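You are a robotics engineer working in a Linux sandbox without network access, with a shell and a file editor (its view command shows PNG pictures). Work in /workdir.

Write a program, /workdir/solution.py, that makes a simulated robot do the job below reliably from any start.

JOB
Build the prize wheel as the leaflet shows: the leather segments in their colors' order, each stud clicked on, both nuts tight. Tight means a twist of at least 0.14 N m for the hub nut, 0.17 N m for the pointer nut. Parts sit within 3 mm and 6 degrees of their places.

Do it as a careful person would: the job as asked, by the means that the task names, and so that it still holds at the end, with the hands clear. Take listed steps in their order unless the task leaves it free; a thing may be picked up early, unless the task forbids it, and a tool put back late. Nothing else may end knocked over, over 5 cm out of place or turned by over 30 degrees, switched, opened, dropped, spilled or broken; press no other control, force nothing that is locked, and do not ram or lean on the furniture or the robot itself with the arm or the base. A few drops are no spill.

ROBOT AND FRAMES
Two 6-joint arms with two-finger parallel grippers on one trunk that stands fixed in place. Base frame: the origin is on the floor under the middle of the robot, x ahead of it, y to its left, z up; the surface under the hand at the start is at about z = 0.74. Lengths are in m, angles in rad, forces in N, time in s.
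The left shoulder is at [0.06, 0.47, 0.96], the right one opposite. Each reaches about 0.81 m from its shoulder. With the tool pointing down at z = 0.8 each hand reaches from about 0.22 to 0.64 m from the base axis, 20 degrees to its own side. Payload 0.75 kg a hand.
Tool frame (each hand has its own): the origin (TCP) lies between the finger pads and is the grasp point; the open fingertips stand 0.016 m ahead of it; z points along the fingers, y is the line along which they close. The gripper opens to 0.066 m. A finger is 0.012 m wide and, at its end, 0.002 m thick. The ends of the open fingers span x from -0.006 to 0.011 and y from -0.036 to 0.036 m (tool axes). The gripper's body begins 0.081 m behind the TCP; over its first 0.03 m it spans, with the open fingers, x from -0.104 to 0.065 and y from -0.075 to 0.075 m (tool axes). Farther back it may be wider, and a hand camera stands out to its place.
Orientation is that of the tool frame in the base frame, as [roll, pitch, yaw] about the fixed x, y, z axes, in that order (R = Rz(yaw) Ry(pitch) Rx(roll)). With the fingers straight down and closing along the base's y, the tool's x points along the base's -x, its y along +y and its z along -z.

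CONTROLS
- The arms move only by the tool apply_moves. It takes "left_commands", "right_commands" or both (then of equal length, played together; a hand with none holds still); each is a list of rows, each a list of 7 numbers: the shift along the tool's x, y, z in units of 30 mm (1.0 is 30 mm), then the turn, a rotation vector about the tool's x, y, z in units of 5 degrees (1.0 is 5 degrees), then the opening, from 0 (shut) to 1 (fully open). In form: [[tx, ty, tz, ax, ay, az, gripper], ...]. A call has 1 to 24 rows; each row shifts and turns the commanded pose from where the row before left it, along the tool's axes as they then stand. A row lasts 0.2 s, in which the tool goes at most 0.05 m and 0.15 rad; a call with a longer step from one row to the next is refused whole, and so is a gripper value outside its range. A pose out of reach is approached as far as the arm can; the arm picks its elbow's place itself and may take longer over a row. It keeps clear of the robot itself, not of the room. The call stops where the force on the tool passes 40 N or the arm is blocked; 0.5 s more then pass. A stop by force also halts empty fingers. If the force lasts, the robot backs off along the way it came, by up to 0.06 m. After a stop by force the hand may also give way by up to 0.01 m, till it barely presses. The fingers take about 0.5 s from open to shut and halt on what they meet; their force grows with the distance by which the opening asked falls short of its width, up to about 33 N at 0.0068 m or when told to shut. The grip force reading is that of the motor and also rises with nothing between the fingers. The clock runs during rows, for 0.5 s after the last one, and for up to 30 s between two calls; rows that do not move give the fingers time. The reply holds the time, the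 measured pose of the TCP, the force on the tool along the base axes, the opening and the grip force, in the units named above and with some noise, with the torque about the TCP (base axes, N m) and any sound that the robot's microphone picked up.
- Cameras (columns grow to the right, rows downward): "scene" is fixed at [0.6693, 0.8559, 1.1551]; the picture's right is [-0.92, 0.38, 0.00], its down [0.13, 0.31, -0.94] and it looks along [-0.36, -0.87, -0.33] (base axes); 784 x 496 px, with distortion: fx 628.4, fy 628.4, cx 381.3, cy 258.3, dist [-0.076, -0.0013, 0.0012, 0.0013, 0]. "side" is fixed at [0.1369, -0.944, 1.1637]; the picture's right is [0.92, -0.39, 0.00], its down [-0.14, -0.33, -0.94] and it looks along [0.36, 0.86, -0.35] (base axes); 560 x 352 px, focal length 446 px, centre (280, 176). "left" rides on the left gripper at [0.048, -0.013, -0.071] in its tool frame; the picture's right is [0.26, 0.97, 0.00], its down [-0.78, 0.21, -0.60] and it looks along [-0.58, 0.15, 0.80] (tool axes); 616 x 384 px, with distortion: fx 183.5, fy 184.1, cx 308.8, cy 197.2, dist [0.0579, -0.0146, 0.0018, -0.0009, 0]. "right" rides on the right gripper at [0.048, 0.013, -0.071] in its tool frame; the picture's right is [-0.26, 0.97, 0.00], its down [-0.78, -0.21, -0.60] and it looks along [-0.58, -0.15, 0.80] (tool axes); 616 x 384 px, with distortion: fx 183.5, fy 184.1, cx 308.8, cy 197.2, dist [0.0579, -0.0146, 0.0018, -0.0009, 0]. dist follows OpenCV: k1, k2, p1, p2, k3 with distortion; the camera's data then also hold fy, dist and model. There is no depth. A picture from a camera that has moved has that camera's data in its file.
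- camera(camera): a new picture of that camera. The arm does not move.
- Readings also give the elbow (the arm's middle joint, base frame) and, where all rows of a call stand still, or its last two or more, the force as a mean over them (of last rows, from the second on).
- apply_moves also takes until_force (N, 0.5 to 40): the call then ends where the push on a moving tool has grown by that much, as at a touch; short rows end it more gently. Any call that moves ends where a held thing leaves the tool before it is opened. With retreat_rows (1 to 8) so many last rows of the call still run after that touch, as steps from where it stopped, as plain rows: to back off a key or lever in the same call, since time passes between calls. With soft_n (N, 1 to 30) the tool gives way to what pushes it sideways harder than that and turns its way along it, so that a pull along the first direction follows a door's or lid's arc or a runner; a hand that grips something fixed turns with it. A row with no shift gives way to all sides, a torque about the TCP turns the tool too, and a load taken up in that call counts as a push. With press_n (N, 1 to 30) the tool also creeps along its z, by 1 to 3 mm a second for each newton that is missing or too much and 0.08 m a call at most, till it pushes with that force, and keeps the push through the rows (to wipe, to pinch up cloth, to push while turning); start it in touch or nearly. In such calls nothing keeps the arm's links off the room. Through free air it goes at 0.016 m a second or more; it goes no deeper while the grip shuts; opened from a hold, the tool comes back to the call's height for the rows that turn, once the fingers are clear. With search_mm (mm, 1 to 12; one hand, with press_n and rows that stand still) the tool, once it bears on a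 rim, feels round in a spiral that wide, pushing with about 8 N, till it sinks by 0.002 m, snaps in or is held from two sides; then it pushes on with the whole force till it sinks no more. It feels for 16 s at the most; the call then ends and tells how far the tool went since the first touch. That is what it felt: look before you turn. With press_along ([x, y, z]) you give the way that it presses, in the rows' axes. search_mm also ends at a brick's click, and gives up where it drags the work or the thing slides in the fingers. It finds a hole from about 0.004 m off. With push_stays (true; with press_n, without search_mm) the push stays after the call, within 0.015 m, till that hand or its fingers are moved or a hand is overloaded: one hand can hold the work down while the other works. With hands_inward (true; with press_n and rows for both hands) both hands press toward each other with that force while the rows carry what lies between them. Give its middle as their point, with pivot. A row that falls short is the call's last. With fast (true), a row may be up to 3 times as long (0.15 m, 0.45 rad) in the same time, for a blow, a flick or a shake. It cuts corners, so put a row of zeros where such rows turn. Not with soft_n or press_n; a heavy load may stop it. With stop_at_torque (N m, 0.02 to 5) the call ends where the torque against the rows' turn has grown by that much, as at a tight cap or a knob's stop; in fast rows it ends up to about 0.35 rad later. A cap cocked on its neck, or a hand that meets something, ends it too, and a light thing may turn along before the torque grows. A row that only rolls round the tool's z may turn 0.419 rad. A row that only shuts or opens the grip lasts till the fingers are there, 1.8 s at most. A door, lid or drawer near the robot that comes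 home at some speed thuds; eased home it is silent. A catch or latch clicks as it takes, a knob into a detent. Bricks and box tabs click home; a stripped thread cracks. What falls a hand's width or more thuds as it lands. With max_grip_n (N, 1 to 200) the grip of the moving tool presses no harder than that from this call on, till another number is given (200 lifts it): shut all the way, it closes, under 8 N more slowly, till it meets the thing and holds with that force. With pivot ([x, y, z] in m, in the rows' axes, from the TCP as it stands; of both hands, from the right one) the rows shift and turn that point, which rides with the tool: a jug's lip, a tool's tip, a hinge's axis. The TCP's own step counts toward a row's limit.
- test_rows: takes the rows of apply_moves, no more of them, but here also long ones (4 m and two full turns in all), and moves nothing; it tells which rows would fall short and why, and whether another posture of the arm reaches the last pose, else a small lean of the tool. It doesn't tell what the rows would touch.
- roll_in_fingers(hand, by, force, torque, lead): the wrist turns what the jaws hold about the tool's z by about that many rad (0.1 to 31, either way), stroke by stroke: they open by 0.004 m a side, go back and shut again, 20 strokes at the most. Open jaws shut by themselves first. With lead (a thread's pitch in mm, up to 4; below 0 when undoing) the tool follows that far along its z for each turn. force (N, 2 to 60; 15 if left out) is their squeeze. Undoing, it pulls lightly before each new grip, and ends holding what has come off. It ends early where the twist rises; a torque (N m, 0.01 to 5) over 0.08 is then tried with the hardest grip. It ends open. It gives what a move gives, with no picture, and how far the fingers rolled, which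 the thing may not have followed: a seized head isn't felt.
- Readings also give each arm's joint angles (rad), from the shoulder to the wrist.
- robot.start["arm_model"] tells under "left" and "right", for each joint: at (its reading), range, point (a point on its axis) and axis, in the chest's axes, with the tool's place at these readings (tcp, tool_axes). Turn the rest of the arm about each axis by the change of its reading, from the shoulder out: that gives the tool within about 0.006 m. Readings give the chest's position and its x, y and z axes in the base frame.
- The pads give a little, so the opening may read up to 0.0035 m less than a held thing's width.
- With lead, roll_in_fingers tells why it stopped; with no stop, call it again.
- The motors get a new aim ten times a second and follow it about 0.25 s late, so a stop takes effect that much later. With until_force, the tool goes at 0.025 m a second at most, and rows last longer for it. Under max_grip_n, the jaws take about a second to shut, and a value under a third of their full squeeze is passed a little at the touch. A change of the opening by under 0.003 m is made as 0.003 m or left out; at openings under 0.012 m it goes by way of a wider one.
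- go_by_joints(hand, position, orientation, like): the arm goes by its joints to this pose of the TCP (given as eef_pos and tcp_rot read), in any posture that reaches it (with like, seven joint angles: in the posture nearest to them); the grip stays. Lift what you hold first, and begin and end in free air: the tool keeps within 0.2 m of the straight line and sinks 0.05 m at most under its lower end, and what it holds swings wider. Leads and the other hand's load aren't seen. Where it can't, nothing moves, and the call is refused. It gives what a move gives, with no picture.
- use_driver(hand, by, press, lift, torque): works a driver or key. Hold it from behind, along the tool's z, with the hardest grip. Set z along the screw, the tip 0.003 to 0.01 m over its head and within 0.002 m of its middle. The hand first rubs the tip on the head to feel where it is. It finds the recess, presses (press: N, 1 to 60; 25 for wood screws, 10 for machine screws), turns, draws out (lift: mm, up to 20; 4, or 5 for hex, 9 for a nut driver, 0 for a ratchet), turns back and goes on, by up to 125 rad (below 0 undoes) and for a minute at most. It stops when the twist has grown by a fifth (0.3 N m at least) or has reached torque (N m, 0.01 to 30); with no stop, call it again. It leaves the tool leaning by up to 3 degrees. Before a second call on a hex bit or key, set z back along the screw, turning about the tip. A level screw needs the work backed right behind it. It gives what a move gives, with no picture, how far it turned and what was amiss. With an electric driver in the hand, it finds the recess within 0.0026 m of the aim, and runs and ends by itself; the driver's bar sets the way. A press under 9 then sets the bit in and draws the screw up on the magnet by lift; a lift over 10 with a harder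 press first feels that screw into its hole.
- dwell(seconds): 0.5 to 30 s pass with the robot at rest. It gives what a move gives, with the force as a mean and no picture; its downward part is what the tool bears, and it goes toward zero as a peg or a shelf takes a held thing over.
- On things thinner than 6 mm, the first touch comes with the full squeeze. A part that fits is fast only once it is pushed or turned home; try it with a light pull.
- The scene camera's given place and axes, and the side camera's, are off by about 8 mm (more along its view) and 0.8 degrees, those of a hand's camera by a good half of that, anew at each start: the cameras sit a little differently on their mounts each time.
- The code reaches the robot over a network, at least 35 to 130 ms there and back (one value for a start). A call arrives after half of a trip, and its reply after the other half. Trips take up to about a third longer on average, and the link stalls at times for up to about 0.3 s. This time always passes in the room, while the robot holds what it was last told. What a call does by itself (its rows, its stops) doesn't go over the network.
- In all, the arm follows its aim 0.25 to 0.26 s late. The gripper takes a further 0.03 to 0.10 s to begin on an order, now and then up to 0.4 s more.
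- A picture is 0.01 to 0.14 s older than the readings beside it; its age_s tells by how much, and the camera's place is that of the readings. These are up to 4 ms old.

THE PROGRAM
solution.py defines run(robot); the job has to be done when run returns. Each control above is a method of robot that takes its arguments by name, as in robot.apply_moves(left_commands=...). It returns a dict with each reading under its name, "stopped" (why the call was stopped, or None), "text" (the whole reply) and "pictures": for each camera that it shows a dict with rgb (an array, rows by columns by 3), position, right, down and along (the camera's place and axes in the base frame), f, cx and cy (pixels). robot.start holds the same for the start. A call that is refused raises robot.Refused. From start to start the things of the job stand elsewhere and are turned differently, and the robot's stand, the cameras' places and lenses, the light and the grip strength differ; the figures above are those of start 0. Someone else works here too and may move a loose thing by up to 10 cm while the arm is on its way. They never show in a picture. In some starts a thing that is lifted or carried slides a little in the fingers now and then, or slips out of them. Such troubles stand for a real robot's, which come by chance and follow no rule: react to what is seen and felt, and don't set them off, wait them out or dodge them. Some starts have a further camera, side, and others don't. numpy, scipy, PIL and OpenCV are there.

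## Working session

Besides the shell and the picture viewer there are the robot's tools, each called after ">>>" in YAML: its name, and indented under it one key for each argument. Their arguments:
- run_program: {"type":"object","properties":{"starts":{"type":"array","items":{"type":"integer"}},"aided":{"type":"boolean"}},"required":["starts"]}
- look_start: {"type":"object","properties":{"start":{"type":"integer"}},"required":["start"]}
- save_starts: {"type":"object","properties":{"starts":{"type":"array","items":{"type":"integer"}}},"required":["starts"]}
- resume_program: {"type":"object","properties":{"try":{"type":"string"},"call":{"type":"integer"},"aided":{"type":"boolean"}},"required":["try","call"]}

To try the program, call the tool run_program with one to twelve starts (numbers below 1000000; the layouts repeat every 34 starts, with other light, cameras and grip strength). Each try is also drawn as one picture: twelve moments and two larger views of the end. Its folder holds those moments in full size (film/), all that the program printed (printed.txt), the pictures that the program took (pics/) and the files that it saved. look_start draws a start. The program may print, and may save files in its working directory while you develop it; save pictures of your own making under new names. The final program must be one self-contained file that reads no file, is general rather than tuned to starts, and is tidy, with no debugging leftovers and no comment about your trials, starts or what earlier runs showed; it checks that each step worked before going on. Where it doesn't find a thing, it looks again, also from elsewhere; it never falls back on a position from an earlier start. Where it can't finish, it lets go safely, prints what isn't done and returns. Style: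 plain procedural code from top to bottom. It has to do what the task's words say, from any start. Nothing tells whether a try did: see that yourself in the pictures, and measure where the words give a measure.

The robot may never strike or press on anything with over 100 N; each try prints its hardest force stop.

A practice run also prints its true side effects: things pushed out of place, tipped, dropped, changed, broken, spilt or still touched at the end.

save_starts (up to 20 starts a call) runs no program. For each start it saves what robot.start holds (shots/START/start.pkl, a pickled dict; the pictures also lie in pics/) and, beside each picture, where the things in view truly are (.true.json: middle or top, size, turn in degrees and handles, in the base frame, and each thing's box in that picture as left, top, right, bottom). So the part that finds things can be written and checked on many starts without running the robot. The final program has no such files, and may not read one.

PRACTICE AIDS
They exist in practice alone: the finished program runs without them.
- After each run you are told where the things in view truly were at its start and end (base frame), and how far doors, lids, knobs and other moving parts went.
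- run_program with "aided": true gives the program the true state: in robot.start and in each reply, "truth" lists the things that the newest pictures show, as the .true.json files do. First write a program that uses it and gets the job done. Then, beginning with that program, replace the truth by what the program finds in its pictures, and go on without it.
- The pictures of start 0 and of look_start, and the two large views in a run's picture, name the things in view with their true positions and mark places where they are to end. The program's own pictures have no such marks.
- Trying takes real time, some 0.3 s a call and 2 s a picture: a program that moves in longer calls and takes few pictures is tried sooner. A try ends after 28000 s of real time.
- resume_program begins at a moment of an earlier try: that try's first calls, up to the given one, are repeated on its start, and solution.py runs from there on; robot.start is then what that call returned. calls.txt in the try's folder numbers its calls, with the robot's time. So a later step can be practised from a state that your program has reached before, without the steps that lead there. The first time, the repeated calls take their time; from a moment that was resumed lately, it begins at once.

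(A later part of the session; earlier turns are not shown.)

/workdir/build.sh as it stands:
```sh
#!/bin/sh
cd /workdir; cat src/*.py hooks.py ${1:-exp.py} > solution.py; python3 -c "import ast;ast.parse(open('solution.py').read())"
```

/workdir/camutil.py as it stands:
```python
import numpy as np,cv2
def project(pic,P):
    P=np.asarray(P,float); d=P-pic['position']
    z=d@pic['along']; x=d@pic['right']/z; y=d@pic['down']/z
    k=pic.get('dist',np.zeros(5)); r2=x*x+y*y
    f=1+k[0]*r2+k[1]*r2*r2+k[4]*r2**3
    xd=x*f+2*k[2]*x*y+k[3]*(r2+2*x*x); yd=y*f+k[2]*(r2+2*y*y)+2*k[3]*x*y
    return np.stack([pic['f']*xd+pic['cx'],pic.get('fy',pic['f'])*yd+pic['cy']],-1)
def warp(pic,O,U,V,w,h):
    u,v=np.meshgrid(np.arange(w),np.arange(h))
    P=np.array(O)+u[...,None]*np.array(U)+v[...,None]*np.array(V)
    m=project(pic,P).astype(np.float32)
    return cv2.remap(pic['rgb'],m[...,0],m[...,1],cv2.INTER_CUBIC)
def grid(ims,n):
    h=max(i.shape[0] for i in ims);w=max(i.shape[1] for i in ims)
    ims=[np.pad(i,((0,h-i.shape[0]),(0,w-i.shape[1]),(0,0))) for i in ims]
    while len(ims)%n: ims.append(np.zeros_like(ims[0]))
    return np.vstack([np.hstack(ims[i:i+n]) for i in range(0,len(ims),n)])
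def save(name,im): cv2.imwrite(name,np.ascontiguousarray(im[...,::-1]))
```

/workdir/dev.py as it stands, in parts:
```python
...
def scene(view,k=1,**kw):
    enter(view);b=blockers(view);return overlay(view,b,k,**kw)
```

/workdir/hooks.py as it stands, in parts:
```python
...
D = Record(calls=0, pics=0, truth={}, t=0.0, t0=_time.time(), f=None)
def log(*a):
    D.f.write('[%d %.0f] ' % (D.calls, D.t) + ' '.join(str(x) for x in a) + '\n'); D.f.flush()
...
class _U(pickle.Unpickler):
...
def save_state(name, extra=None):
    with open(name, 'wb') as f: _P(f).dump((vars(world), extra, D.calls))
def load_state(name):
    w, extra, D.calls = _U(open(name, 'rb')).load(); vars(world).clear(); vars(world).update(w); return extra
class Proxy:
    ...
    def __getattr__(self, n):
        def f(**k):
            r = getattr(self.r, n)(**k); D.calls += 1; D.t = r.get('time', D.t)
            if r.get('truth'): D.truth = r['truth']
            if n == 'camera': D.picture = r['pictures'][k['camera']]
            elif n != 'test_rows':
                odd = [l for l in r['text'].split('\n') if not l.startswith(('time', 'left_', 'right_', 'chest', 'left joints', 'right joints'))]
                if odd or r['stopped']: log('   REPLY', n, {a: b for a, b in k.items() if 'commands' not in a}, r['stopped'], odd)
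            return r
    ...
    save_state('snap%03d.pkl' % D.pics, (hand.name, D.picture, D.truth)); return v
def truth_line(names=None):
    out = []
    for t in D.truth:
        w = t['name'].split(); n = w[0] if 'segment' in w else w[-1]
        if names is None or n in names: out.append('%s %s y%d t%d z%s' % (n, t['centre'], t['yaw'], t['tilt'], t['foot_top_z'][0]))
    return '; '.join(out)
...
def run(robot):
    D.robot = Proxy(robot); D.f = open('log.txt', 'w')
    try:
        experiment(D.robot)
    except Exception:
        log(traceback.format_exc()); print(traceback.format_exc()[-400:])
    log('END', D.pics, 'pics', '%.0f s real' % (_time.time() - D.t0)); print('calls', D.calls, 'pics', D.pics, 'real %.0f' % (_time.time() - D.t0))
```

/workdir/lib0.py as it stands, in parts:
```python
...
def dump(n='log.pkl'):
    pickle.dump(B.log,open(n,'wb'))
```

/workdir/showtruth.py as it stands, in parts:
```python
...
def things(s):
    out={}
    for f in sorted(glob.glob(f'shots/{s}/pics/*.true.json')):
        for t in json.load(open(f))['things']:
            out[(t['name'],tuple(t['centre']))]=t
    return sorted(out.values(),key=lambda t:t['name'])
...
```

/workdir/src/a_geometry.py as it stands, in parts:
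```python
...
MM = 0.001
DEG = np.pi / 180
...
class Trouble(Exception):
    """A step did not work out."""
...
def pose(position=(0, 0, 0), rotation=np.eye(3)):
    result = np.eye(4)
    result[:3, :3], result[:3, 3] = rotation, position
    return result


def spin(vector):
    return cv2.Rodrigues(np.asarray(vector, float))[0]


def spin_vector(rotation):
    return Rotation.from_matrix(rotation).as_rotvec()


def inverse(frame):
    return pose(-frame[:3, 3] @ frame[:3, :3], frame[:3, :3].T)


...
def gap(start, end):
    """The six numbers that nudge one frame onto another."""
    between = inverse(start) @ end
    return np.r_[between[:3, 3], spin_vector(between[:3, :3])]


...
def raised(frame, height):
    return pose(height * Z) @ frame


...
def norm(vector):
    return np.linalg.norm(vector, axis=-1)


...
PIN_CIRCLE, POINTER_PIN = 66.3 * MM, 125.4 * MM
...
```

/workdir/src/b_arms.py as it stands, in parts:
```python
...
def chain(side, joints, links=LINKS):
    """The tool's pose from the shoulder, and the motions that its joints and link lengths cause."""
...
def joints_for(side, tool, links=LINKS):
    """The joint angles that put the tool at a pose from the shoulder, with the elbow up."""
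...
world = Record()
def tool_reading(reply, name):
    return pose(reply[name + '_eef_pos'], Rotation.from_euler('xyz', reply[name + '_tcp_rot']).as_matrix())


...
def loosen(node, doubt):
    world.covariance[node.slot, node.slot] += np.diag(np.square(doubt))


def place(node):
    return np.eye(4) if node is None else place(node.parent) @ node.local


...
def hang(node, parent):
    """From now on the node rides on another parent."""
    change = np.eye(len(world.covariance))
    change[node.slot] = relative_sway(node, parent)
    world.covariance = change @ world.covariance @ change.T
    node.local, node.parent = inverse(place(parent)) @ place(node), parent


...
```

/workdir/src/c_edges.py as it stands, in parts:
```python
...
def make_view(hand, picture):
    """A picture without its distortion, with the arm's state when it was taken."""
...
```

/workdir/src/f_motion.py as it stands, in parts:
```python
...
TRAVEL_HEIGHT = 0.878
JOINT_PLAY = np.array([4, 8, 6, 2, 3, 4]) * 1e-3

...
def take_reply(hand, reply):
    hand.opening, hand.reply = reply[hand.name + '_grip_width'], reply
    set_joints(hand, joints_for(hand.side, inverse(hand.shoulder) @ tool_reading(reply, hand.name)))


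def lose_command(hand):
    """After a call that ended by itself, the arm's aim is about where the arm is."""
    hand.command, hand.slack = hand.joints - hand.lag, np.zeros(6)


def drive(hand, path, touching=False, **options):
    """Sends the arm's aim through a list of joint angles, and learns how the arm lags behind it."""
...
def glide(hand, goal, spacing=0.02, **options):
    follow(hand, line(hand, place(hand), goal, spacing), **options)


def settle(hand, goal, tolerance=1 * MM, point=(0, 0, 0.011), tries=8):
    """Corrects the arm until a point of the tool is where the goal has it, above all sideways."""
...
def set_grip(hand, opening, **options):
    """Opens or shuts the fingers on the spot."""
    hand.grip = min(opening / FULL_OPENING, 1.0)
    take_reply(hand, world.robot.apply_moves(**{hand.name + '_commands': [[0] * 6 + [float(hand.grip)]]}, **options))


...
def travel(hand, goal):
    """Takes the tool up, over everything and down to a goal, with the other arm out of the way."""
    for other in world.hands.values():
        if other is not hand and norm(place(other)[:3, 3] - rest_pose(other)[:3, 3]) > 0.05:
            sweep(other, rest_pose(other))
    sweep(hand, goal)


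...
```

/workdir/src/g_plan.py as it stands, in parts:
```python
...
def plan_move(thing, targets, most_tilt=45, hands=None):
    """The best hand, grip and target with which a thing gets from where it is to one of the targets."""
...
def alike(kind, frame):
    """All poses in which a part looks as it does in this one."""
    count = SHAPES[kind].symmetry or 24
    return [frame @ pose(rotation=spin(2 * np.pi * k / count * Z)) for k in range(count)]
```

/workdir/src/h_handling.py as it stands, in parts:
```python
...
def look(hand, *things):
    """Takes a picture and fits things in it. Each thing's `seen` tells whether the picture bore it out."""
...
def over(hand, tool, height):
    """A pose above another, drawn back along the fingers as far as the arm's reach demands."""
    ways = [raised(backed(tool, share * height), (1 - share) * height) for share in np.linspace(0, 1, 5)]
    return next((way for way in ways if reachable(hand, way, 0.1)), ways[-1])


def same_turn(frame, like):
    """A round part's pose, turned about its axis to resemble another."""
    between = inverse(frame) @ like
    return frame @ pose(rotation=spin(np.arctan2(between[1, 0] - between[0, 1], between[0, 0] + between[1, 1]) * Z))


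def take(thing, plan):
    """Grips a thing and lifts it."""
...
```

```bash
cd /workdir && python3 - <<'E'
s=open('src/f_motion.py').read()
s=s.replace('''def lose_command(hand):
    """After a call that ended by itself, the arm's aim is about where the arm is."""
    hand.command, hand.slack = hand.joints - hand.lag, np.zeros(6)


''','')
s=s.replace('''tool_reading(reply, hand.name)))

''','''tool_reading(reply, hand.name)))
    if 'commanded pose is now the measured one' in reply['text']:
        hand.command, hand.slack = hand.joints, np.zeros(6)

''',1)
s=s.replace("            lose_command(hand)\n","")
s=s.replace("np.array([4, 8, 6, 2, 3, 4])","np.array([4, 12, 6, 2, 3, 3])")
s=s.replace('''    take_reply(hand, world.robot.apply_moves(**{hand.name + '_commands': [[0] * 6 + [float(hand.grip)]]}, **options))
''','''    stay(hand, **options)


def stay(hand, rows=1, **options):
    """A call whose rows stand still."""
    take_reply(hand, world.robot.apply_moves(**{hand.name + '_commands': [[0] * 6 + [float(hand.grip)]] * rows},
                                             **options))
''')
open('src/f_motion.py','w').write(s)
s=open('hooks.py').read()
s=s.replace('''l.startswith(('time', 'left_', 'right_', 'chest', 'left joints', 'right joints'))]
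                if odd or r['stopped']: log('   REPLY', n, {a: b for a, b in k.items() if 'commands' not in a}, r['stopped'], odd)''','''l.startswith(('time', 'left_', 'right_', 'chest', 'left joints', 'right joints'))]
                if odd or r['stopped']: log('   REPLY', n, {a: b for a, b in k.items() if 'commands' not in a and a != 'press_along'}, odd)''')
s=s.replace('''def truth_line''','''_drive = drive; D.drives = []
def drive(hand, path, touching=False, **o):
    before = hand.command.copy(), hand.joints.copy(); ok = _drive(hand, path, touching, **o)
    D.drives.append((D.calls, hand.name, touching, hand.held and hand.held.kind, before, np.array(path), hand.joints.copy(), hand.slack.copy())); return ok
def force(hand): return np.array(hand.reply[hand.name + '_ft_force'])
def mmdeg(g): return (g * np.r_[[1e3] * 3, [1 / DEG] * 3]).round(1)
def mark(name):
    save_state('st_%s.pkl' % name); log('STATE', name, 'call', D.calls)
def truth_line''')
s=s.replace("    log('END'","    pickle.dump(D.drives, open('drives.pkl', 'wb')); save_state('st_end.pkl')\n    log('END'")
s=s.replace("w, extra, D.calls = _U(open(name, 'rb')).load()","w, extra, D.base = _U(open(name, 'rb')).load()")
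open('hooks.py','w').write(s)
E
cat >> src/h_handling.py <<'E'


def let_go(hand, parent):
    """Opens the fingers and backs off. The thing then rides on the parent."""
    thing, hand.held = hand.held, None
    hang(thing, parent)
    set_grip(hand, thing.shape.width + 9 * MM)
    glide(hand, over(hand, place(hand), 0.04), touching=True)


def press(hand, newtons, **options):
    stay(hand, 2, press_n=newtons, press_along=(-place(hand)[2, :3]).tolist(), **options)


def thread_on(hand, base, seat, pin):
    """Lowers the held part over a pin of the base. The seat is in the base's axes, with the pin that high over it."""
    thing = hand.held
    first = place(base) @ seat

    def target():
        frame = place(base) @ seat
        return frame if thing.shape.symmetry else same_turn(frame, first)

    def goal(height):
        return raised(target(), height) @ inverse(thing.local)

    def height():
        return (place(thing) - target())[2, 3]

    travel(hand, goal(pin + 0.025))
    look(hand, thing, base)
    log('above', thing.seen, thing.score, base.seen, base.score, mmdeg(gap(target(), place(thing))))
    glide(hand, goal(pin + 0.012))
    look(hand, thing, base)
    log('above', thing.seen, thing.score, base.seen, base.score, mmdeg(gap(target(), place(thing))))
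    settle(hand, goal(pin + 0.003), 1 * MM, thing.local[:3, 3], 4)
    log('settled', mmdeg(gap(target(), place(thing))))
    press(hand, 6, search_mm=4)
    log('felt', mmdeg(gap(target(), place(thing))), force(hand))
    look(hand, thing, base)
    log('home', thing.seen, thing.score, base.seen, base.score, mmdeg(gap(target(), place(thing))), truth_line([thing.name, base.name]))
    return height()
E
cat > exp.py <<'E'
def experiment(robot):
    load_state('/workdir/runs/009_start0/st_survey.pkl')
    T = world.things; plinth, disc = T['plinth'], T['disc']
    def do(name, base, seats, pin):
        thing = T[name]
        plan = plan_move(thing, [place(base) @ s for s in seats]); hand = plan.hand
        log('PLAN', name, hand.name, plan.tilt, plan.cost)
        take(thing, plan)
        log('held', hand.opening, thing.seen, thing.score, mmdeg(gap(inverse(plan.grip), thing.local)))
        h = thread_on(hand, base, inverse(place(base)) @ plan.target if not thing.shape.symmetry else min(seats, key=lambda s: norm(gap(place(base) @ s, plan.target))), pin)
        mark(name + '_in')
        if h > 3 * MM: raise Trouble('high')
        let_go(hand, base); loosen(thing, np.r_[[0.5 * MM] * 3, 0.01, 0.01, 0.05]); look(hand, thing, base)
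        log('left', thing.seen, thing.score, truth_line([name, base.name])); mark(name)
    do('bush', plinth, alike('bush', pose(19 * MM * Z)), 66 * MM)
    do('disc', plinth, alike('disc', pose(35 * MM * Z)), 50 * MM)
    do('blue', disc, [s @ pose([PIN_CIRCLE, 0, 7.5 * MM]) for s in alike('disc', np.eye(4))], 22.5 * MM)
    do('stud 1', T['blue'], alike('stud', pose(14 * MM * Z)), 8.5 * MM)
E
./build.sh
```

```text
(no output)
```

>>> resume_program:
  try: "009_start0"
  call: 26
  aided: true

```text
start 0: the program ran to its end; ended at 83 s after 22 calls; force stops 0; side effects: pw bush is still touched; picture: runs/011_start0/film.png
truly, at the start (base frame, m): wheel plinth middle [0.478, -0.06, 0.8], turned -90.0 degrees; nylon bush middle [0.402, 0.165, 0.76], turned -90.0 degrees; wheel disc middle [0.559, 0.294, 0.769], turned 171.0 degrees; red leather segment middle [0.574, -0.245, 0.759], turned 0.0 degrees; cream leather segment middle [0.336, -0.45, 0.759], turned 70.0 degrees; blue leather segment middle [0.481, -0.245, 0.759], turned 0.0 degrees; yellow leather segment middle [0.668, -0.36, 0.754], turned 134.0 degrees; black leather segment middle [0.512, -0.352, 0.759], turned 98.0 degrees; green leather segment middle [0.388, -0.245, 0.759], turned 0.0 degrees; hub cover middle [0.475, 0.087, 0.761], turned -57.0 degrees; pointer post middle [0.408, 0.098, 0.782], turned -90.0 degrees; pointer arrow middle [0.599, 0.089, 0.757], turned -118.0 degrees; dome stud middle [0.403, 0.353, 0.759], turned -83.0 degrees; dome stud middle [0.35, 0.279, 0.759], turned -90.0 degrees; dome stud middle [0.318, 0.329, 0.759], turned 81.0 degrees; dome stud middle [0.355, 0.215, 0.759], turned 77.0 degrees
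truly, at the end (base frame, m): wheel plinth middle [0.478, -0.06, 0.8], turned -90.0 degrees; nylon bush middle [0.454, -0.065, 0.846], turned -75.0 degrees; wheel disc middle [0.559, 0.294, 0.769], turned 171.0 degrees; red leather segment middle [0.574, -0.245, 0.759], turned 0.0 degrees; cream leather segment middle [0.336, -0.45, 0.759], turned 70.0 degrees; blue leather segment middle [0.481, -0.245, 0.759], turned 0.0 degrees; yellow leather segment middle [0.668, -0.36, 0.754], turned 134.0 degrees; black leather segment middle [0.512, -0.352, 0.759], turned 98.0 degrees; green leather segment middle [0.388, -0.245, 0.759], turned 0.0 degrees; hub cover middle [0.475, 0.087, 0.761], turned -57.0 degrees; pointer post middle [0.408, 0.098, 0.782], turned -90.0 degrees; pointer arrow middle [0.599, 0.089, 0.757], turned -118.0 degrees; dome stud middle [0.403, 0.353, 0.759], turned -83.0 degrees; dome stud middle [0.35, 0.279, 0.759], turned -90.0 degrees; dome stud middle [0.318, 0.329, 0.759], turned 81.0 degrees; dome stud middle [0.355, 0.215, 0.759], turned 77.0 degrees
ion.py", line 1211, in run
    experiment(D.robot)
    ~~~~~~~~~~^^^^^^^^^
  File "solution.py", line 1230, in experiment
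    do('bush', plinth, alike('bush', pose(19 * MM * Z)), 66 * MM)
    ~~^^^^^^^^^^^^^^^^^^^^^^^^^^^^^^^^^^^^^^^^^^^^^^^^^^^^^^^^^^^
  File "solution.py", line 1227, in do
    if h > 3 * MM: raise Trouble('high')
                   ^^^^^^^^^^^^^^^^^^^^^
<run_path>.Trouble: high

calls 22 pics 6 real 154
```

```bash
cd /workdir && cat runs/011_start0/log.txt | cut -c1-400; cat runs/011_start0/calls.txt | tail -30 | head -12
```

```text
[0 0] PLAN bush left 25 3.06328405946509
[12 56] held 0.0359 True 0.748285424110155 [ 0.7 -1.5  0.3  0.7  0.3 -0.5]
[14 60] above True 0.7583190504854131 True 0.8689814411384312 [ 4.8  1.3 87.8  1.  -0.8  0.8]
[16 61] above True 0.7791307378443743 True 0.8910778282143021 [-0.2  1.8 72.   0.5  0.3  0.2]
[20 64] settled [-1.   2.1 64.9  0.8  0.6 -0.1]
[21 83]    REPLY apply_moves {'press_n': 6, 'search_mm': 4} ['the left tool went since the first touch: [-0.0002, 0.001, 0.0001]']
[21 83] felt [ 3.1 -7.3 66.8 -3.6 -1.2 -1. ] [ 0.1 -2.5  7.5]
[22 83] home True 0.7698630380159618 True 0.9144156272343835 [ 3.5 -7.4 66.6 -3.5 -1.1 -0.9] plinth [0.478, -0.06, 0.8] y-90 t0 z0.752; bush [0.454, -0.065, 0.846] y-75 t5 z0.836
[22 83] STATE bush_in call 22
[22 83] Traceback (most recent call last):
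  File "solution.py", line 1211, in run
    experiment(D.robot)
    ~~~~~~~~~~^^^^^^^^^
  File "solution.py", line 1230, in experiment
    do('bush', plinth, alike('bush', pose(19 * MM * Z)), 66 * MM)
    ~~^^^^^^^^^^^^^^^^^^^^^^^^^^^^^^^^^^^^^^^^^^^^^^^^^^^^^^^^^^^
  File "solution.py", line 1227, in do
    if h > 3 * MM: raise Trouble('high')
                   ^^^^^^^^^^^^^^^^^^^^^
<run_path>.Trouble: high

[22 83] END 6 pics 154 s real
19 28.5 s apply_moves
20 28.5 s camera
21 31.4 s apply_moves
22 31.4 s camera
23 33.7 s apply_moves
24 33.8 s camera
25 36.2 s apply_moves
26 36.3 s camera
27 44.6 s apply_moves
28 49.5 s apply_moves
29 49.5 s camera
30 50.8 s apply_moves
```

```bash
cd /workdir && cat > t6.py <<'E'
from dev import *
D.robot=None
import glob
def show(path,k=2,crop=None):
    name,pic,truth=load_state(path);h=world.hands[name];v=make_view(h,pic);im=scene(v,k)
    return im if crop is None else im[crop[1]*k:crop[3]*k,crop[0]*k:crop[2]*k]
if __name__=='__main__':
    run=sys.argv[1]
    save('v/a.png',grid([show(f'runs/{run}/snap{int(n):03d}.pkl',2,(120,0,520,280)) for n in sys.argv[2:]],2))
E
python3 t6.py 011_start0 2 3 5 6; python3 - <<'E'
import pickle,numpy as np
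np.set_printoptions(precision=1,suppress=True,linewidth=200)
for c,n,t,h,b,p,j,s in pickle.load(open('/workdir/runs/011_start0/drives.pkl','rb')):
    print(c,t,len(p),'dcmd',(p[-1]-b[0])*1e3,'dq',(j-b[1])*1e3,'lag',(j-p[-1])*1e3)
E
```

```text
1 False 9 dcmd [-135.6 -122.    35.7   30.1   69.2  152.6] dq [-997.7 -859.   984.7   22.8 -155.  -709.8] lag [ -7.    7.6   4.5  20.3  -6.9 -14.6]
2 False 9 dcmd [ 783.7  804.8 -302.6  529.6 -839.1 -954.6] dq [  450.3   191.2   266.3   502.4  -796.7 -1002.7] lag [ -1.1 -11.9 -11.2  -1.9  10.4   6.6]
4 False 3 dcmd [ -27.1   86.5   35.9  142.7 -103.4 -159.9] dq [ -19.3   84.    39.9  148.7 -105.9 -162.3] lag [  6.6 -13.1  -7.3   6.6   5.8   2.1]
6 False 1 dcmd [ -1.1  12.6 -19.    2.    3.2  -2.4] dq [ -1.8  15.1  -0.9  17.1   0.5 -22.6] lag [  5.1  -8.6   7.6  23.6   6.3 -20.5]
7 False 1 dcmd [ -1.2 -27.9  -1.2   0.    0.    0. ] dq [ 0.2 -6.7 -2.2 -8.7 -3.4  8.8] lag [  6.5  12.6   6.6  14.9   2.9 -11.7]
8 False 1 dcmd [ 10.2  66.7  15.7  62.3 -39.2 -68. ] dq [  0.2  42.3   1.3  67.4 -34.7 -72.9] lag [ -3.5 -11.9  -7.8  19.9   7.4 -16.6]
9 False 1 dcmd [ 1.   6.6 -0.2  0.   0.   0. ] dq [ 1.2  7.   2.   7.3 -6.7 -5.2] lag [ -3.2 -11.5  -5.6  27.2   0.7 -21.8]
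11 True 2 dcmd [   0.7 -113.9  -15.8 -144.2   75.1  160.2] dq [   0.2  -88.8   -3.9 -144.6   84.7  156.2] lag [ -2.7  13.5   5.4  15.5   7.9 -13.3]
13 False 9 dcmd [  312.8   465.4 -1101.9  -577.2   487.1  1088.9] dq [  312.7   449.  -1123.2  -596.5   488.3  1102.8] lag [ -2.7  -3.1 -16.4  -4.2   8.3   2.4]
15 False 1 dcmd [ -9.  -27.5  45.   33.2 -51.3 -26. ] dq [ -0.9   1.   52.4  31.3 -54.3 -22. ] lag [ 4.9 26.7 -9.9 -4.4  6.4  5. ]
17 False 1 dcmd [  8.1  33.  -20.    0.8  -3.4  -0.3] dq [ -0.    6.3 -14.3   1.3   5.5  -1.4] lag [-3.8 -2.  -1.3 -3.1 11.9  3.6]
18 False 1 dcmd [ 0.3  7.3 -2.2  0.   0.   0. ] dq [ 0.   2.5 -1.8  0.9 -9.7 -2.2] lag [-4.1 -6.8 -0.9 -2.2  2.2  1.4]
19 False 1 dcmd [ 0.2  0.9 20.5  0.   0.   0. ] dq [ 1.2  4.8 13.1 -1.   1.1  1. ] lag [-3.2 -2.9 -8.3 -3.2  3.3  2.4]
20 False 1 dcmd [ -8.7 -27.6 -17.4   0.    0.    0. ] dq [-1.9 -1.6  2.   5.2 -0.1 -5.1] lag [ 3.7 23.2 11.1  2.   3.2 -2.7]
```

View /workdir/v/a.png

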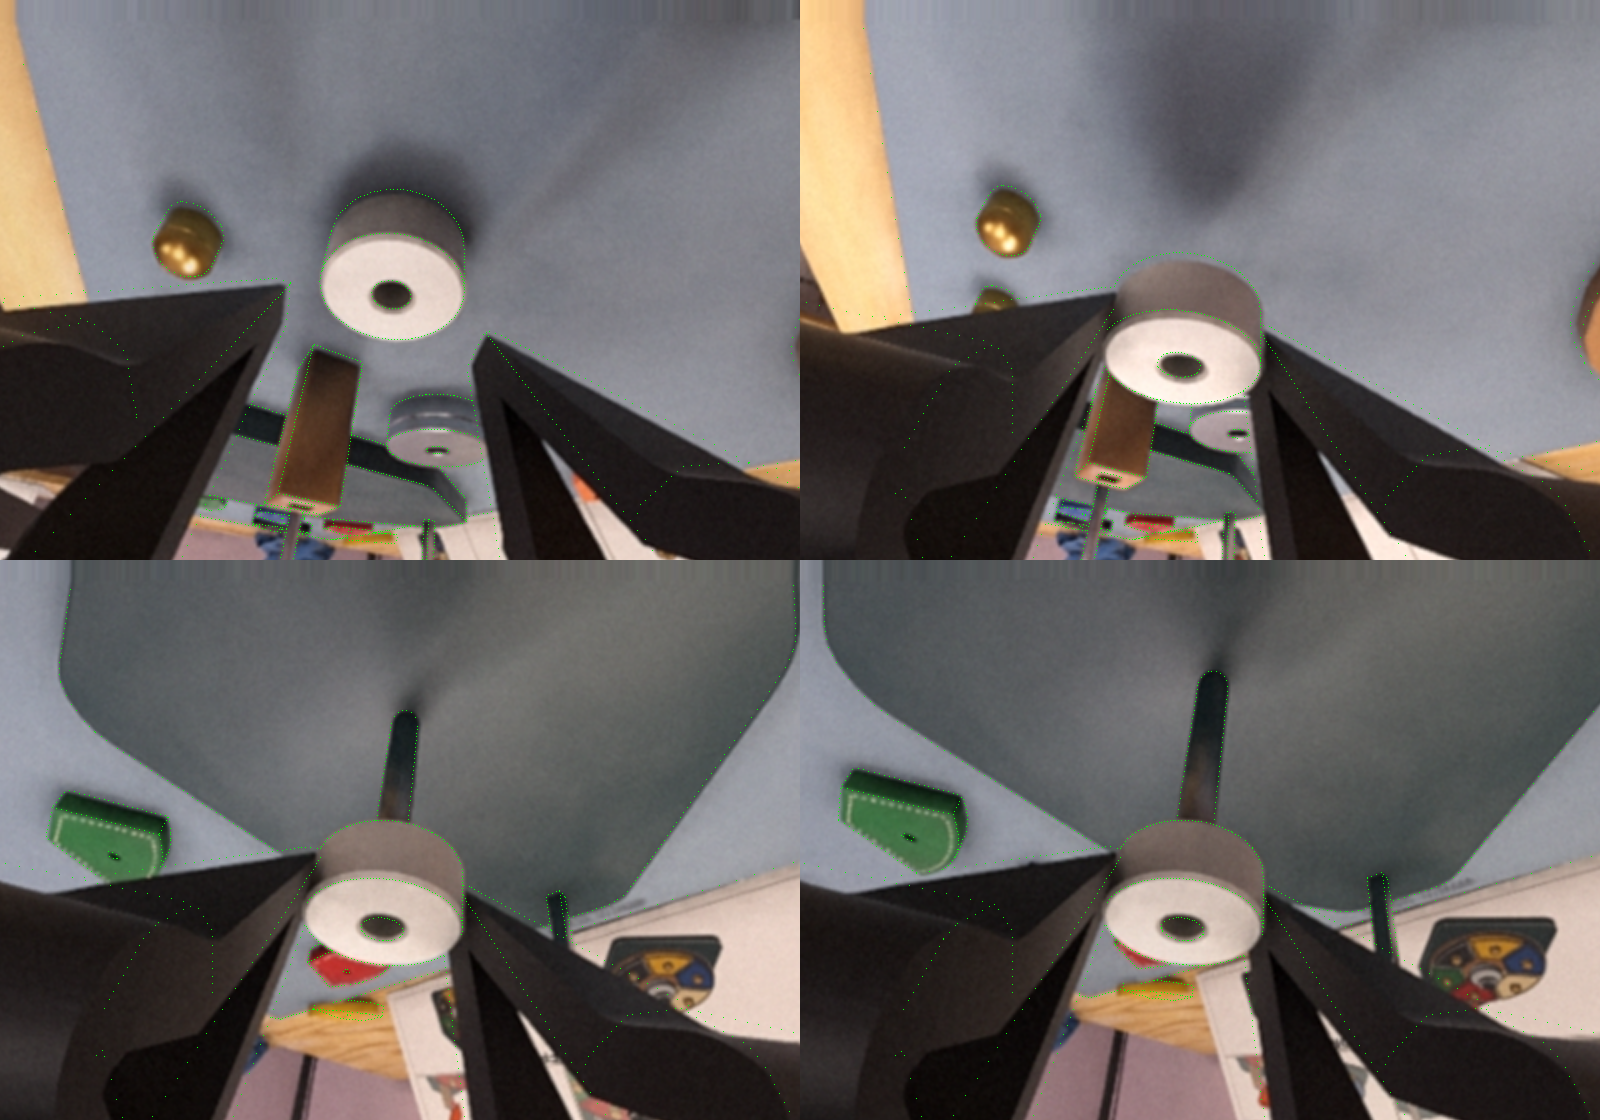

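```bash
cd /workdir && cat > exp.py <<'E'
def experiment(robot):
    load_state('/workdir/runs/011_start0/snap005.pkl')
    T = world.things; plinth, disc, thing = T['plinth'], T['disc'], T['bush']; hand = world.hands['left']
    first = place(thing); pin = 66.2 * MM
    target = lambda: same_turn(place(plinth) @ pose(19 * MM * Z), first)
    goal = lambda h: raised(target(), h) @ inverse(thing.local)
    off = lambda: np.r_[(place(thing) - target())[:3, 3] * 1e3, spin_vector((place(thing) @ inverse(target()))[:3, :3]) / DEG].round(1)
    def down():
        glide(hand, goal(pin + 0.02), touching=True); glide(hand, goal(pin + 0.021)); loosen(plinth, np.r_[1e-3, 1e-3, 0, 0, 0, 0.005]); look(hand, thing, plinth)
        for h in (0.011, 0.006, 0.002):
            glide(hand, goal(pin + h)); log('  down', h, off())
    down()
    for k in range(3):
        press(hand, 4); log('press', off(), force(hand))
    for k in range(3):
        down(); press(hand, 4, search_mm=4); log('builtin', off(), force(hand))
    for k in range(3):
        down()
        glide(hand, goal(pin - 0.010), 0.004, touching=True); log('touch', off(), force(hand))
        centre = chain(hand.side, hand.command)[0]
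        for j in range(4):
            if off()[2] < 58.5: break
            a = np.arange(24) * 2 * np.pi / 6; r = (1.5 + 1.2 * j + np.arange(24) * 1.2 / 24) * MM; r[-1] = 0
            path = [joints_for(hand.side, pose([x * np.cos(t), x * np.sin(t), 0]) @ centre) for x, t in zip(r, a)]
            drive(hand, path, touching=True); log('wiggle', j, off(), force(hand))
E
./build.sh
```

```text
(no output)
```

>>> resume_program:
  try: "011_start0"
  call: 42
  aided: true

```text
start 0: the program ran to its end; ended at 111 s after 25 calls; force stops 1, the hardest at 40 N; side effects: pw base is still touched; pw bush is still touched; picture: runs/012_start0/film.png
truly, at the start (base frame, m): wheel plinth middle [0.478, -0.06, 0.8], turned -90.0 degrees; nylon bush middle [0.402, 0.165, 0.76], turned -90.0 degrees; wheel disc middle [0.559, 0.294, 0.769], turned 171.0 degrees; red leather segment middle [0.574, -0.245, 0.759], turned 0.0 degrees; cream leather segment middle [0.336, -0.45, 0.759], turned 70.0 degrees; blue leather segment middle [0.481, -0.245, 0.759], turned 0.0 degrees; yellow leather segment middle [0.668, -0.36, 0.754], turned 134.0 degrees; black leather segment middle [0.512, -0.352, 0.759], turned 98.0 degrees; green leather segment middle [0.388, -0.245, 0.759], turned 0.0 degrees; hub cover middle [0.475, 0.087, 0.761], turned -57.0 degrees; pointer post middle [0.408, 0.098, 0.782], turned -90.0 degrees; pointer arrow middle [0.599, 0.089, 0.757], turned -118.0 degrees; dome stud middle [0.403, 0.353, 0.759], turned -83.0 degrees; dome stud middle [0.35, 0.279, 0.759], turned -90.0 degrees; dome stud middle [0.318, 0.329, 0.759], turned 81.0 degrees; dome stud middle [0.355, 0.215, 0.759], turned 77.0 degrees
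truly, at the end (base frame, m): wheel plinth middle [0.477, -0.055, 0.8], turned -91.0 degrees; nylon bush middle [0.449, -0.055, 0.78], turned -73.0 degrees; wheel disc middle [0.559, 0.294, 0.769], turned 171.0 degrees; red leather segment middle [0.574, -0.245, 0.759], turned 0.0 degrees; cream leather segment middle [0.336, -0.45, 0.759], turned 70.0 degrees; blue leather segment middle [0.481, -0.245, 0.759], turned 0.0 degrees; yellow leather segment middle [0.668, -0.361, 0.754], turned 134.0 degrees; black leather segment middle [0.512, -0.352, 0.759], turned 98.0 degrees; green leather segment middle [0.388, -0.245, 0.759], turned 0.0 degrees; hub cover middle [0.475, 0.087, 0.761], turned -57.0 degrees; pointer post middle [0.408, 0.098, 0.782], turned -90.0 degrees; pointer arrow middle [0.599, 0.089, 0.757], turned -118.0 degrees; dome stud middle [0.403, 0.353, 0.759], turned -83.0 degrees; dome stud middle [0.35, 0.279, 0.759], turned -90.0 degrees; dome stud middle [0.318, 0.329, 0.759], turned 81.0 degrees; dome stud middle [0.355, 0.215, 0.759], turned 77.0 degrees
ons)
    ~~~~~~^^^^^^^^^^^^^^^^^^^^^^^^^^^^^^^^^^^^^^^^^^^^^^^^^^^^^^^^^
  File "solution.py", line 842, in follow
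    raise Trouble(f'the {hand.name} arm was stopped: {hand.reply["stopped"]}')
<run_path>.Trouble: the left arm was stopped: stopped in row 4 (left hand): the force on the tool passed its limit at 40 N (the readings are from after the stop); the commanded pose is now the measured one

calls 25 pics 3 real 137
```

```bash
cd /workdir && grep -v '^  ' runs/012_start0/log.txt | cut -c1-300
```

```text
[4 63]   down 0.011 [ 1.  -2.1 82.1 -0.7 -0.4 -0.1]
[5 64]   down 0.006 [ 0.1 -0.  72.8  0.1 -0.2  0. ]
[6 65]   down 0.002 [-1.7  0.6 66.   0.4  0.5 -0.2]
[7 66] press [-0.9 -0.3 63.3  0.1  0.3 -0.1] [-1.  -0.2  3. ]
[8 67] press [-0.1 -0.8 59.4  0.   0.1 -0.1] [ 0.  -3.2  2.5]
[9 68] press [ 0.8 -0.6 53.7  0.   0.1 -0. ] [ 1.7 -1.4  3.4]
[13 71]   down 0.011 [ 0.2  1.1 74.5  0.1  0.2  0.4]
[14 72]   down 0.006 [ 1.5 -1.9 76.7 -0.5 -0.6 -0.2]
[15 72]   down 0.002 [-0.8 -0.2 68.2  0.2  0.3 -0.2]
[16 81]    REPLY apply_moves {'press_n': 4, 'search_mm': 4} ['the left tool went since the first touch: [0.0012, -0.001, -0.0588]', 'stopped in row 2 (left hand): it sank and bears again, or is held from two sides; the commanded pose is now the measured one']
[16 81] builtin [ 1.4 -2.   0.3  0.8  1.2  0.4] [-9.6 13.1  0.9]
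[20 85]   down 0.011 [ 0.8 -2.1 83.8 -0.7 -0.3  0. ]
[21 85]   down 0.006 [ 0.5 -0.3 71.2 -0.  -0.1 -0. ]
[22 86]   down 0.002 [-0.6  1.1 65.6  0.3  0.1 -0. ]
[23 108]    REPLY apply_moves {'press_n': 4, 'search_mm': 4} ['the left tool went since the first touch: [0.0005, 0.0021, 0.0]']
[23 108] builtin [ 1.6  0.6  0.4 -0.9 -0.3  1. ] [ 12.4 -16.6   2.5]
[25 111]    REPLY apply_moves {} ['stops so far: 1, the hardest at 40 N', 'stopped in row 4 (left hand): the force on the tool passed its limit at 40 N (the readings are from after the stop); the commanded pose is now the measured one']
[25 111] Traceback (most recent call last):
<run_path>.Trouble: the left arm was stopped: stopped in row 4 (left hand): the force on the tool passed its limit at 40 N (the readings are from after the stop); the commanded pose is now the measured one

[25 111] END 3 pics 137 s real
```

```bash
cd /workdir && python3 - <<'E'
s=open('src/h_handling.py').read()
s=s[:s.index('def thread_on')]+'''def wiggle(hand, radius, growth):
    """Stirs the arm's aim round a level spiral about where it is now."""
    centre = chain(hand.side, hand.command)[0]
    radii = np.r_[radius + growth * np.arange(17) / 17, 0]
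    path = [joints_for(hand.side, pose(size * spin(k * 60 * DEG * Z)[:, 0]) @ centre) for k, size in enumerate(radii)]
    drive(hand, path, touching=True)


def shove(hand, shift):
    """Shifts the arm's aim, whatever the arm touches."""
    drive(hand, [joints_for(hand.side, pose(shift) @ chain(hand.side, hand.command)[0])], touching=True)


def thread_on(hand, base, seat, pin, entry):
    """Lowers the held part over a pin of the base. The seat is in the base's axes, with the pin that high over it."""
    thing = hand.held
    first = place(base) @ seat

    def target():
        frame = place(base) @ seat
        return frame if thing.shape.symmetry else same_turn(frame, first)

    def goal(height):
        return raised(target(), height) @ inverse(thing.local)

    def miss():
        return (place(thing) - target())[:3, 3]

    off = lambda: np.r_[miss() * 1e3, spin_vector((place(thing) @ inverse(target()))[:3, :3]) / DEG].round(1)
    travel(hand, goal(pin + 0.03))
    look(hand, thing, base)
    log('above', thing.seen, thing.score, base.seen, base.score, off())
    glide(hand, goal(pin + 0.017))
    look(hand, thing, base)
    log('above', thing.seen, thing.score, base.seen, base.score, off())
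    for height in (0.010, 0.004):
        glide(hand, goal(pin + height))
        log('down', off())
    glide(hand, goal(entry - 0.007), 0.003, touching=True)
    log('touch', off(), force(hand))
    for k in range(8):
        if miss()[2] < entry - 2.5 * MM:
            break
        shove(hand, -miss() * [1, 1, 0])
        log('shove', off(), force(hand))
        if miss()[2] < entry - 2.5 * MM:
            break
        wiggle(hand, (2 + 0.7 * k) * MM, 0.7 * MM)
        log('wiggle', off(), force(hand))
    else:
        return miss()[2]
    for _ in range(6):
        before = miss()[2]
        shove(hand, -min(before + 3 * MM, 0.02) * Z - 0.7 * miss() * [1, 1, 0])
        log('lower', off(), force(hand))
        if miss()[2] < 1.0 * MM:
            break
    look(hand, thing, base)
    log('home', thing.seen, thing.score, base.seen, base.score, off(), truth_line([thing.name, base.name]))
    return miss()[2]
'''
open('src/h_handling.py','w').write(s)
E
cat > exp.py <<'E'
def do(name, base, seats, pin, entry):
    thing = world.things[name]
    plan = plan_move(thing, [place(base) @ s for s in seats]); hand = plan.hand
    log('PLAN', name, hand.name, plan.tilt, plan.cost)
    take(thing, plan)
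    log('held', hand.opening, thing.seen, thing.score, mmdeg(gap(inverse(plan.grip), thing.local)))
    h = thread_on(hand, base, inverse(place(base)) @ plan.target if not thing.shape.symmetry else min(seats, key=lambda s: norm(gap(place(base) @ s, plan.target))), pin, entry)
    mark(name + '_in')
    if h > 3 * MM: raise Trouble('high')
    let_go(hand, base); loosen(thing, np.r_[[0.5 * MM] * 3, 0.01, 0.01, 0.05]); look(hand, thing, base)
    log('left', thing.seen, thing.score, truth_line([name, base.name])); mark(name)
def experiment(robot):
    load_state('/workdir/runs/009_start0/st_survey.pkl')
    for h in world.hands.values(): take_reply(h, robot.start)
    T = world.things; plinth, disc = T['plinth'], T['disc']
    do('bush', plinth, alike('bush', pose(19 * MM * Z)), 66.2 * MM, 60.2 * MM)
    do('disc', plinth, alike('disc', pose(35 * MM * Z)), 50.2 * MM, 44.2 * MM)
    do('blue', disc, [s @ pose([PIN_CIRCLE, 0, 7.5 * MM]) for s in alike('disc', np.eye(4))], 22.5 * MM, 22.5 * MM)
    do('stud 1', T['blue'], alike('stud', pose(14 * MM * Z)), 8.5 * MM, 8.5 * MM)
E
./build.sh
```

```text
(no output)
```

>>> resume_program:
  try: "009_start0"
  call: 26
  aided: true

```text
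start 0: the program ran to its end; ended at 197 s after 114 calls; force stops 0; side effects: pw stud0 is still touched; picture: runs/013_start0/film.png
truly, at the start (base frame, m): wheel plinth middle [0.478, -0.06, 0.8], turned -90.0 degrees; nylon bush middle [0.402, 0.165, 0.76], turned -90.0 degrees; wheel disc middle [0.559, 0.294, 0.769], turned 171.0 degrees; red leather segment middle [0.574, -0.245, 0.759], turned 0.0 degrees; cream leather segment middle [0.336, -0.45, 0.759], turned 70.0 degrees; blue leather segment middle [0.481, -0.245, 0.759], turned 0.0 degrees; yellow leather segment middle [0.668, -0.36, 0.754], turned 134.0 degrees; black leather segment middle [0.512, -0.352, 0.759], turned 98.0 degrees; green leather segment middle [0.388, -0.245, 0.759], turned 0.0 degrees; hub cover middle [0.475, 0.087, 0.761], turned -57.0 degrees; pointer post middle [0.408, 0.098, 0.782], turned -90.0 degrees; pointer arrow middle [0.599, 0.089, 0.757], turned -118.0 degrees; dome stud middle [0.403, 0.353, 0.759], turned -83.0 degrees; dome stud middle [0.35, 0.279, 0.759], turned -90.0 degrees; dome stud middle [0.318, 0.329, 0.759], turned 81.0 degrees; dome stud middle [0.355, 0.215, 0.759], turned 77.0 degrees
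truly, at the end (base frame, m): wheel plinth middle [0.477, -0.06, 0.8], turned -90.0 degrees; nylon bush middle [0.449, -0.059, 0.78], turned -75.0 degrees; wheel disc middle [0.449, -0.059, 0.805], turned 145.0 degrees; red leather segment middle [0.574, -0.245, 0.759], turned 0.0 degrees; cream leather segment middle [0.336, -0.45, 0.759], turned 70.0 degrees; blue leather segment middle [0.475, -0.115, 0.802], turned -65.0 degrees; yellow leather segment middle [0.669, -0.36, 0.754], turned 134.0 degrees; black leather segment middle [0.512, -0.352, 0.759], turned 98.0 degrees; green leather segment middle [0.388, -0.245, 0.759], turned 0.0 degrees; hub cover middle [0.475, 0.087, 0.761], turned -57.0 degrees; pointer post middle [0.408, 0.098, 0.782], turned -90.0 degrees; pointer arrow middle [0.599, 0.089, 0.757], turned -118.0 degrees; dome stud middle [0.48, -0.114, 0.825], turned -23.0 degrees; dome stud middle [0.35, 0.279, 0.759], turned -90.0 degrees; dome stud middle [0.318, 0.329, 0.759], turned 81.0 degrees; dome stud middle [0.355, 0.215, 0.759], turned 77.0 degrees
xperiment(D.robot)
    ~~~~~~~~~~^^^^^^^^^
  File "solution.py", line 1266, in experiment
    do('stud 1', T['blue'], alike('stud', pose(14 * MM * Z)), 8.5 * MM, 8.5 * MM)
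    ~~^^^^^^^^^^^^^^^^^^^^^^^^^^^^^^^^^^^^^^^^^^^^^^^^^^^^^^^^^^^^^^^^^^^^^^^^^^^
  File "solution.py", line 1256, in do
    if h > 3 * MM: raise Trouble('high')
                   ^^^^^^^^^^^^^^^^^^^^^
<run_path>.Trouble: high

calls 114 pics 26 real 291
```

```bash
cd /workdir && grep -v '^  ' runs/013_start0/log.txt | cut -c1-250
```

```text
[0 0] PLAN bush left 25 3.06328405946509
[11 52] held 0.0359 True 0.75603597787561 [ 0.7 -1.5  0.2  0.6  0.1 -0.6]
[13 55] above True 0.7558228414605802 True 0.875859343797748 [ 3.1  0.6 93.6  0.3 -0.1  0.3]
[15 56] above True 0.7818213216917703 True 0.8895805324312526 [ 0.9  1.  83.   0.4  0.3 -0.2]
[16 57] down [ 0.2  1.1 73.9  0.2  0.  -0.1]
[17 58] down [-0.8 -0.3 69.9 -0.4  0.1  0.1]
[18 60] touch [ 0.1  0.4 54.4  0.1 -0.3  0.2] [-3.2  5.2  1.9]
[19 60] lower [ 0.5 -0.4 35.9  0.2 -0.4  0.3] [ 2.5 -1.8  3.2]
[20 61] lower [ 0.4 -0.  15.1  0.2 -0.5  0.5] [ 2.6 -1.7  3.1]
[21 62] lower [ 0.6 -0.6  0.4  0.1 -0.6  0.5] [-0.6  2.8  8. ]
[22 62] home True 0.7821506925706796 True 0.8015018325515832 [ 0.6 -0.8  0.4  0.2 -0.5  0.5] plinth [0.478, -0.06, 0.8] y-90 t0 z0.752; bush [0.45, -0.06, 0.78] y-74 t1 z0.772
[22 62] STATE bush_in call 22
[25 64] left True 0.7545649736232657 plinth [0.477, -0.06, 0.8] y-90 t0 z0.752; bush [0.45, -0.06, 0.78] y-73 t0 z0.772
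[25 64] STATE bush call 25
[25 64] PLAN disc left 25 1.4627330603083941
[38 78] held 0.0248 True 0.7086511106351103 [ 0.  -0.1 -0.2  0.  -0.2 -0.2]
[40 82] above True 0.7299904174594933 None 0.8546594920152495 [ 7.7  5.7 80.   1.6 -1.8  2.2]
[42 83] above True 0.7097959897883126 None 0.8546594920152495 [ 2.   4.1 60.4  0.5  0.2  0.7]
[43 84] down [ 0.4  0.1 59.9 -0.3  0.1 -0.1]
[44 85] down [-1.3  2.  54.6  0.5  0.3 -0.1]
[45 86] touch [ 1.  -2.1 44.8 -0.2 -0.5 -0.1] [-6.4 12.   2.3]
[46 87] shove [ 1.2 -2.4 44.7 -0.5 -0.7 -0.1] [  8.4 -12.4   5.9]
[47 91] wiggle [ 0.2 -1.5 44.6 -0.7 -0.7 -0.1] [-8.8 14.2  1.3]
[48 92] shove [ 0.3 -1.6 44.5 -0.8 -0.7 -0.1] [ 2.7 -3.4  3.4]
[49 96] wiggle [-1.2  1.6 33.8 -0.  -0.2  0.1] [-0.8  4.  -4.2]
[50 97] lower [-0.8  0.5 22.9 -0.1 -0.2  0. ] [0.4 1.4 3.7]
[51 98] lower [-1.2  0.8  1.3 -0.  -0.1  0. ] [ 1.  -1.5  3.3]
[52 99] lower [-0.9  0.4  1.  -0.1 -0.2 -0.1] [-10.   14.8   7.4]
[53 99] home True 0.6871294476973542 None 0.8546594920152495 [-0.6  0.4  0.9 -0.1 -0.2 -0. ] plinth [0.477, -0.06, 0.8] y-90 t0 z0.752; disc [0.449, -0.06, 0.805] y150 t0 z0.788
[53 99] STATE disc_in call 53
[56 101] left True 0.8431733129276885 plinth [0.477, -0.06, 0.8] y-90 t0 z0.752; disc [0.449, -0.06, 0.805] y150 t0 z0.788
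[56 101] STATE disc call 56
[56 101] PLAN blue right 0 1.314908197001395
[67 116] held 0.0547 True 0.8431505589481699 [-0.2 -0.3  0.8  0.1 -0.1  0. ]
[69 121] above True 0.9043969757866551 True 0.8355253146594701 [ 2.9 -3.8 52.7 -0.3 -0.2 -0. ]
[71 122] above True 0.9197757490504469 True 0.8190864770433239 [ 0.9 -1.4 39.8  0.1 -0.  -0.5]
[72 123] down [-1.   0.4 31.2 -0.2  0.1 -0.1]
[73 123] down [ 0.3  1.5 26.7  0.2 -0.2  0.3]
[74 125] touch [-1.3  0.5 16.   0.   0.1  0.2] [0.9 2.  3.4]
[75 126] lower [-0.6  0.9 -0.1  0.2 -0.   0.2] [-1.7  0.2  5.4]
[76 126] home True 0.8986974774755946 True 0.6121617707897098 [-0.8  1.  -0.   0.3 -0.2  0.2] disc [0.449, -0.06, 0.805] y150 t0 z0.787; blue [0.48, -0.113, 0.803] y-60 t0 z0.796
[76 126] STATE blue_in call 76
[79 128] left False 0.5226005372757134 disc [0.449, -0.059, 0.805] y147 t0 z0.788; blue [0.477, -0.114, 0.803] y-62 t0 z0.796
[79 128] STATE blue call 79
[79 128] PLAN stud 1 left 45 5.549662596809085
[91 147] held 0.0139 True 0.8876951807467038 [ 0.2 -0.6  0.1  0.7 -0.6 -0.3]
[93 152] above True 0.9483467191456736 True 0.6623770821552011 [ 6.1  1.2 41.5  0.4 -1.4  0.6]
[95 154] above True 0.9074420034669497 False 0.5352413046385616 [ 0.3  0.2 25.4  0.3 -0.1 -0. ]
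[96 155] down [-0.5  0.  18.3 -0.   0.2  0.1]
[97 156] down [-0.5 -0.5 12.6 -0.1 -0.2 -0.3]
[98 157] touch [ 0.5 -1.8  7.9 -0.5 -0.1  0.3] [-6.5  6.9  4.6]
[99 158] shove [ 0.5 -2.5  7.9 -0.7 -0.2  0.2] [ 3.4 -6.5  4.4]
[100 162] wiggle [-0.  -2.2  7.6 -0.8 -0.2  0.4] [-6.3  7.4  3.4]
[101 163] shove [-0.2 -2.5  7.6 -0.9 -0.2  0. ] [ 6.2 -9.3  3.2]
[102 167] wiggle [-1.4 -0.3  7.5 -0.6 -0.1  0.1] [-7.3  8.5  3.5]
[103 168] shove [-1.4 -0.3  7.5 -0.6 -0.   0.1] [-12.9  14.2   6.4]
[104 172] wiggle [-0.4  0.3  7.7 -0.7 -0.1  0.1] [-2.4  1.3  3.6]
[105 173] shove [-0.4  0.3  7.7 -0.7 -0.1  0.1] [-5.5  6.5  3.3]
[106 177] wiggle [ 0.6  0.3  7.6 -0.6 -0.1  0.1] [-4.2  4.   3.8]
[107 178] shove [ 0.7  0.2  7.6 -0.7 -0.1  0.2] [-2.8  3.9  4.2]
[108 182] wiggle [ 0.4  0.4  7.6 -0.6 -0.1  0.2] [-7.7 10.5  4.1]
[109 183] shove [ 0.3  0.4  7.6 -0.6 -0.   0.2] [-6.6  9.4  4.7]
[110 187] wiggle [ 0.3 -0.2  7.8 -0.6 -0.1  0.2] [-5.4  5.7  3. ]
[111 188] shove [ 0.3 -0.4  7.7 -0.7 -0.1  0.2] [-3.1  3.1  4.1]
[112 192] wiggle [-0.7  0.2  7.3 -0.6 -0.1  0.2] [-2.2  2.4  4.4]
[113 193] shove [-0.9  0.2  7.2 -0.6 -0.1  0.2] [-7.   8.   4.4]
[114 197] wiggle [-0.3 -0.4  7.5 -0.5 -0.1  0.2] [-0.1 -1.6  4. ]
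[114 197] STATE stud 1_in call 114
[114 197] Traceback (most recent call last):
<run_path>.Trouble: high

[114 197] END 26 pics 291 s real
```

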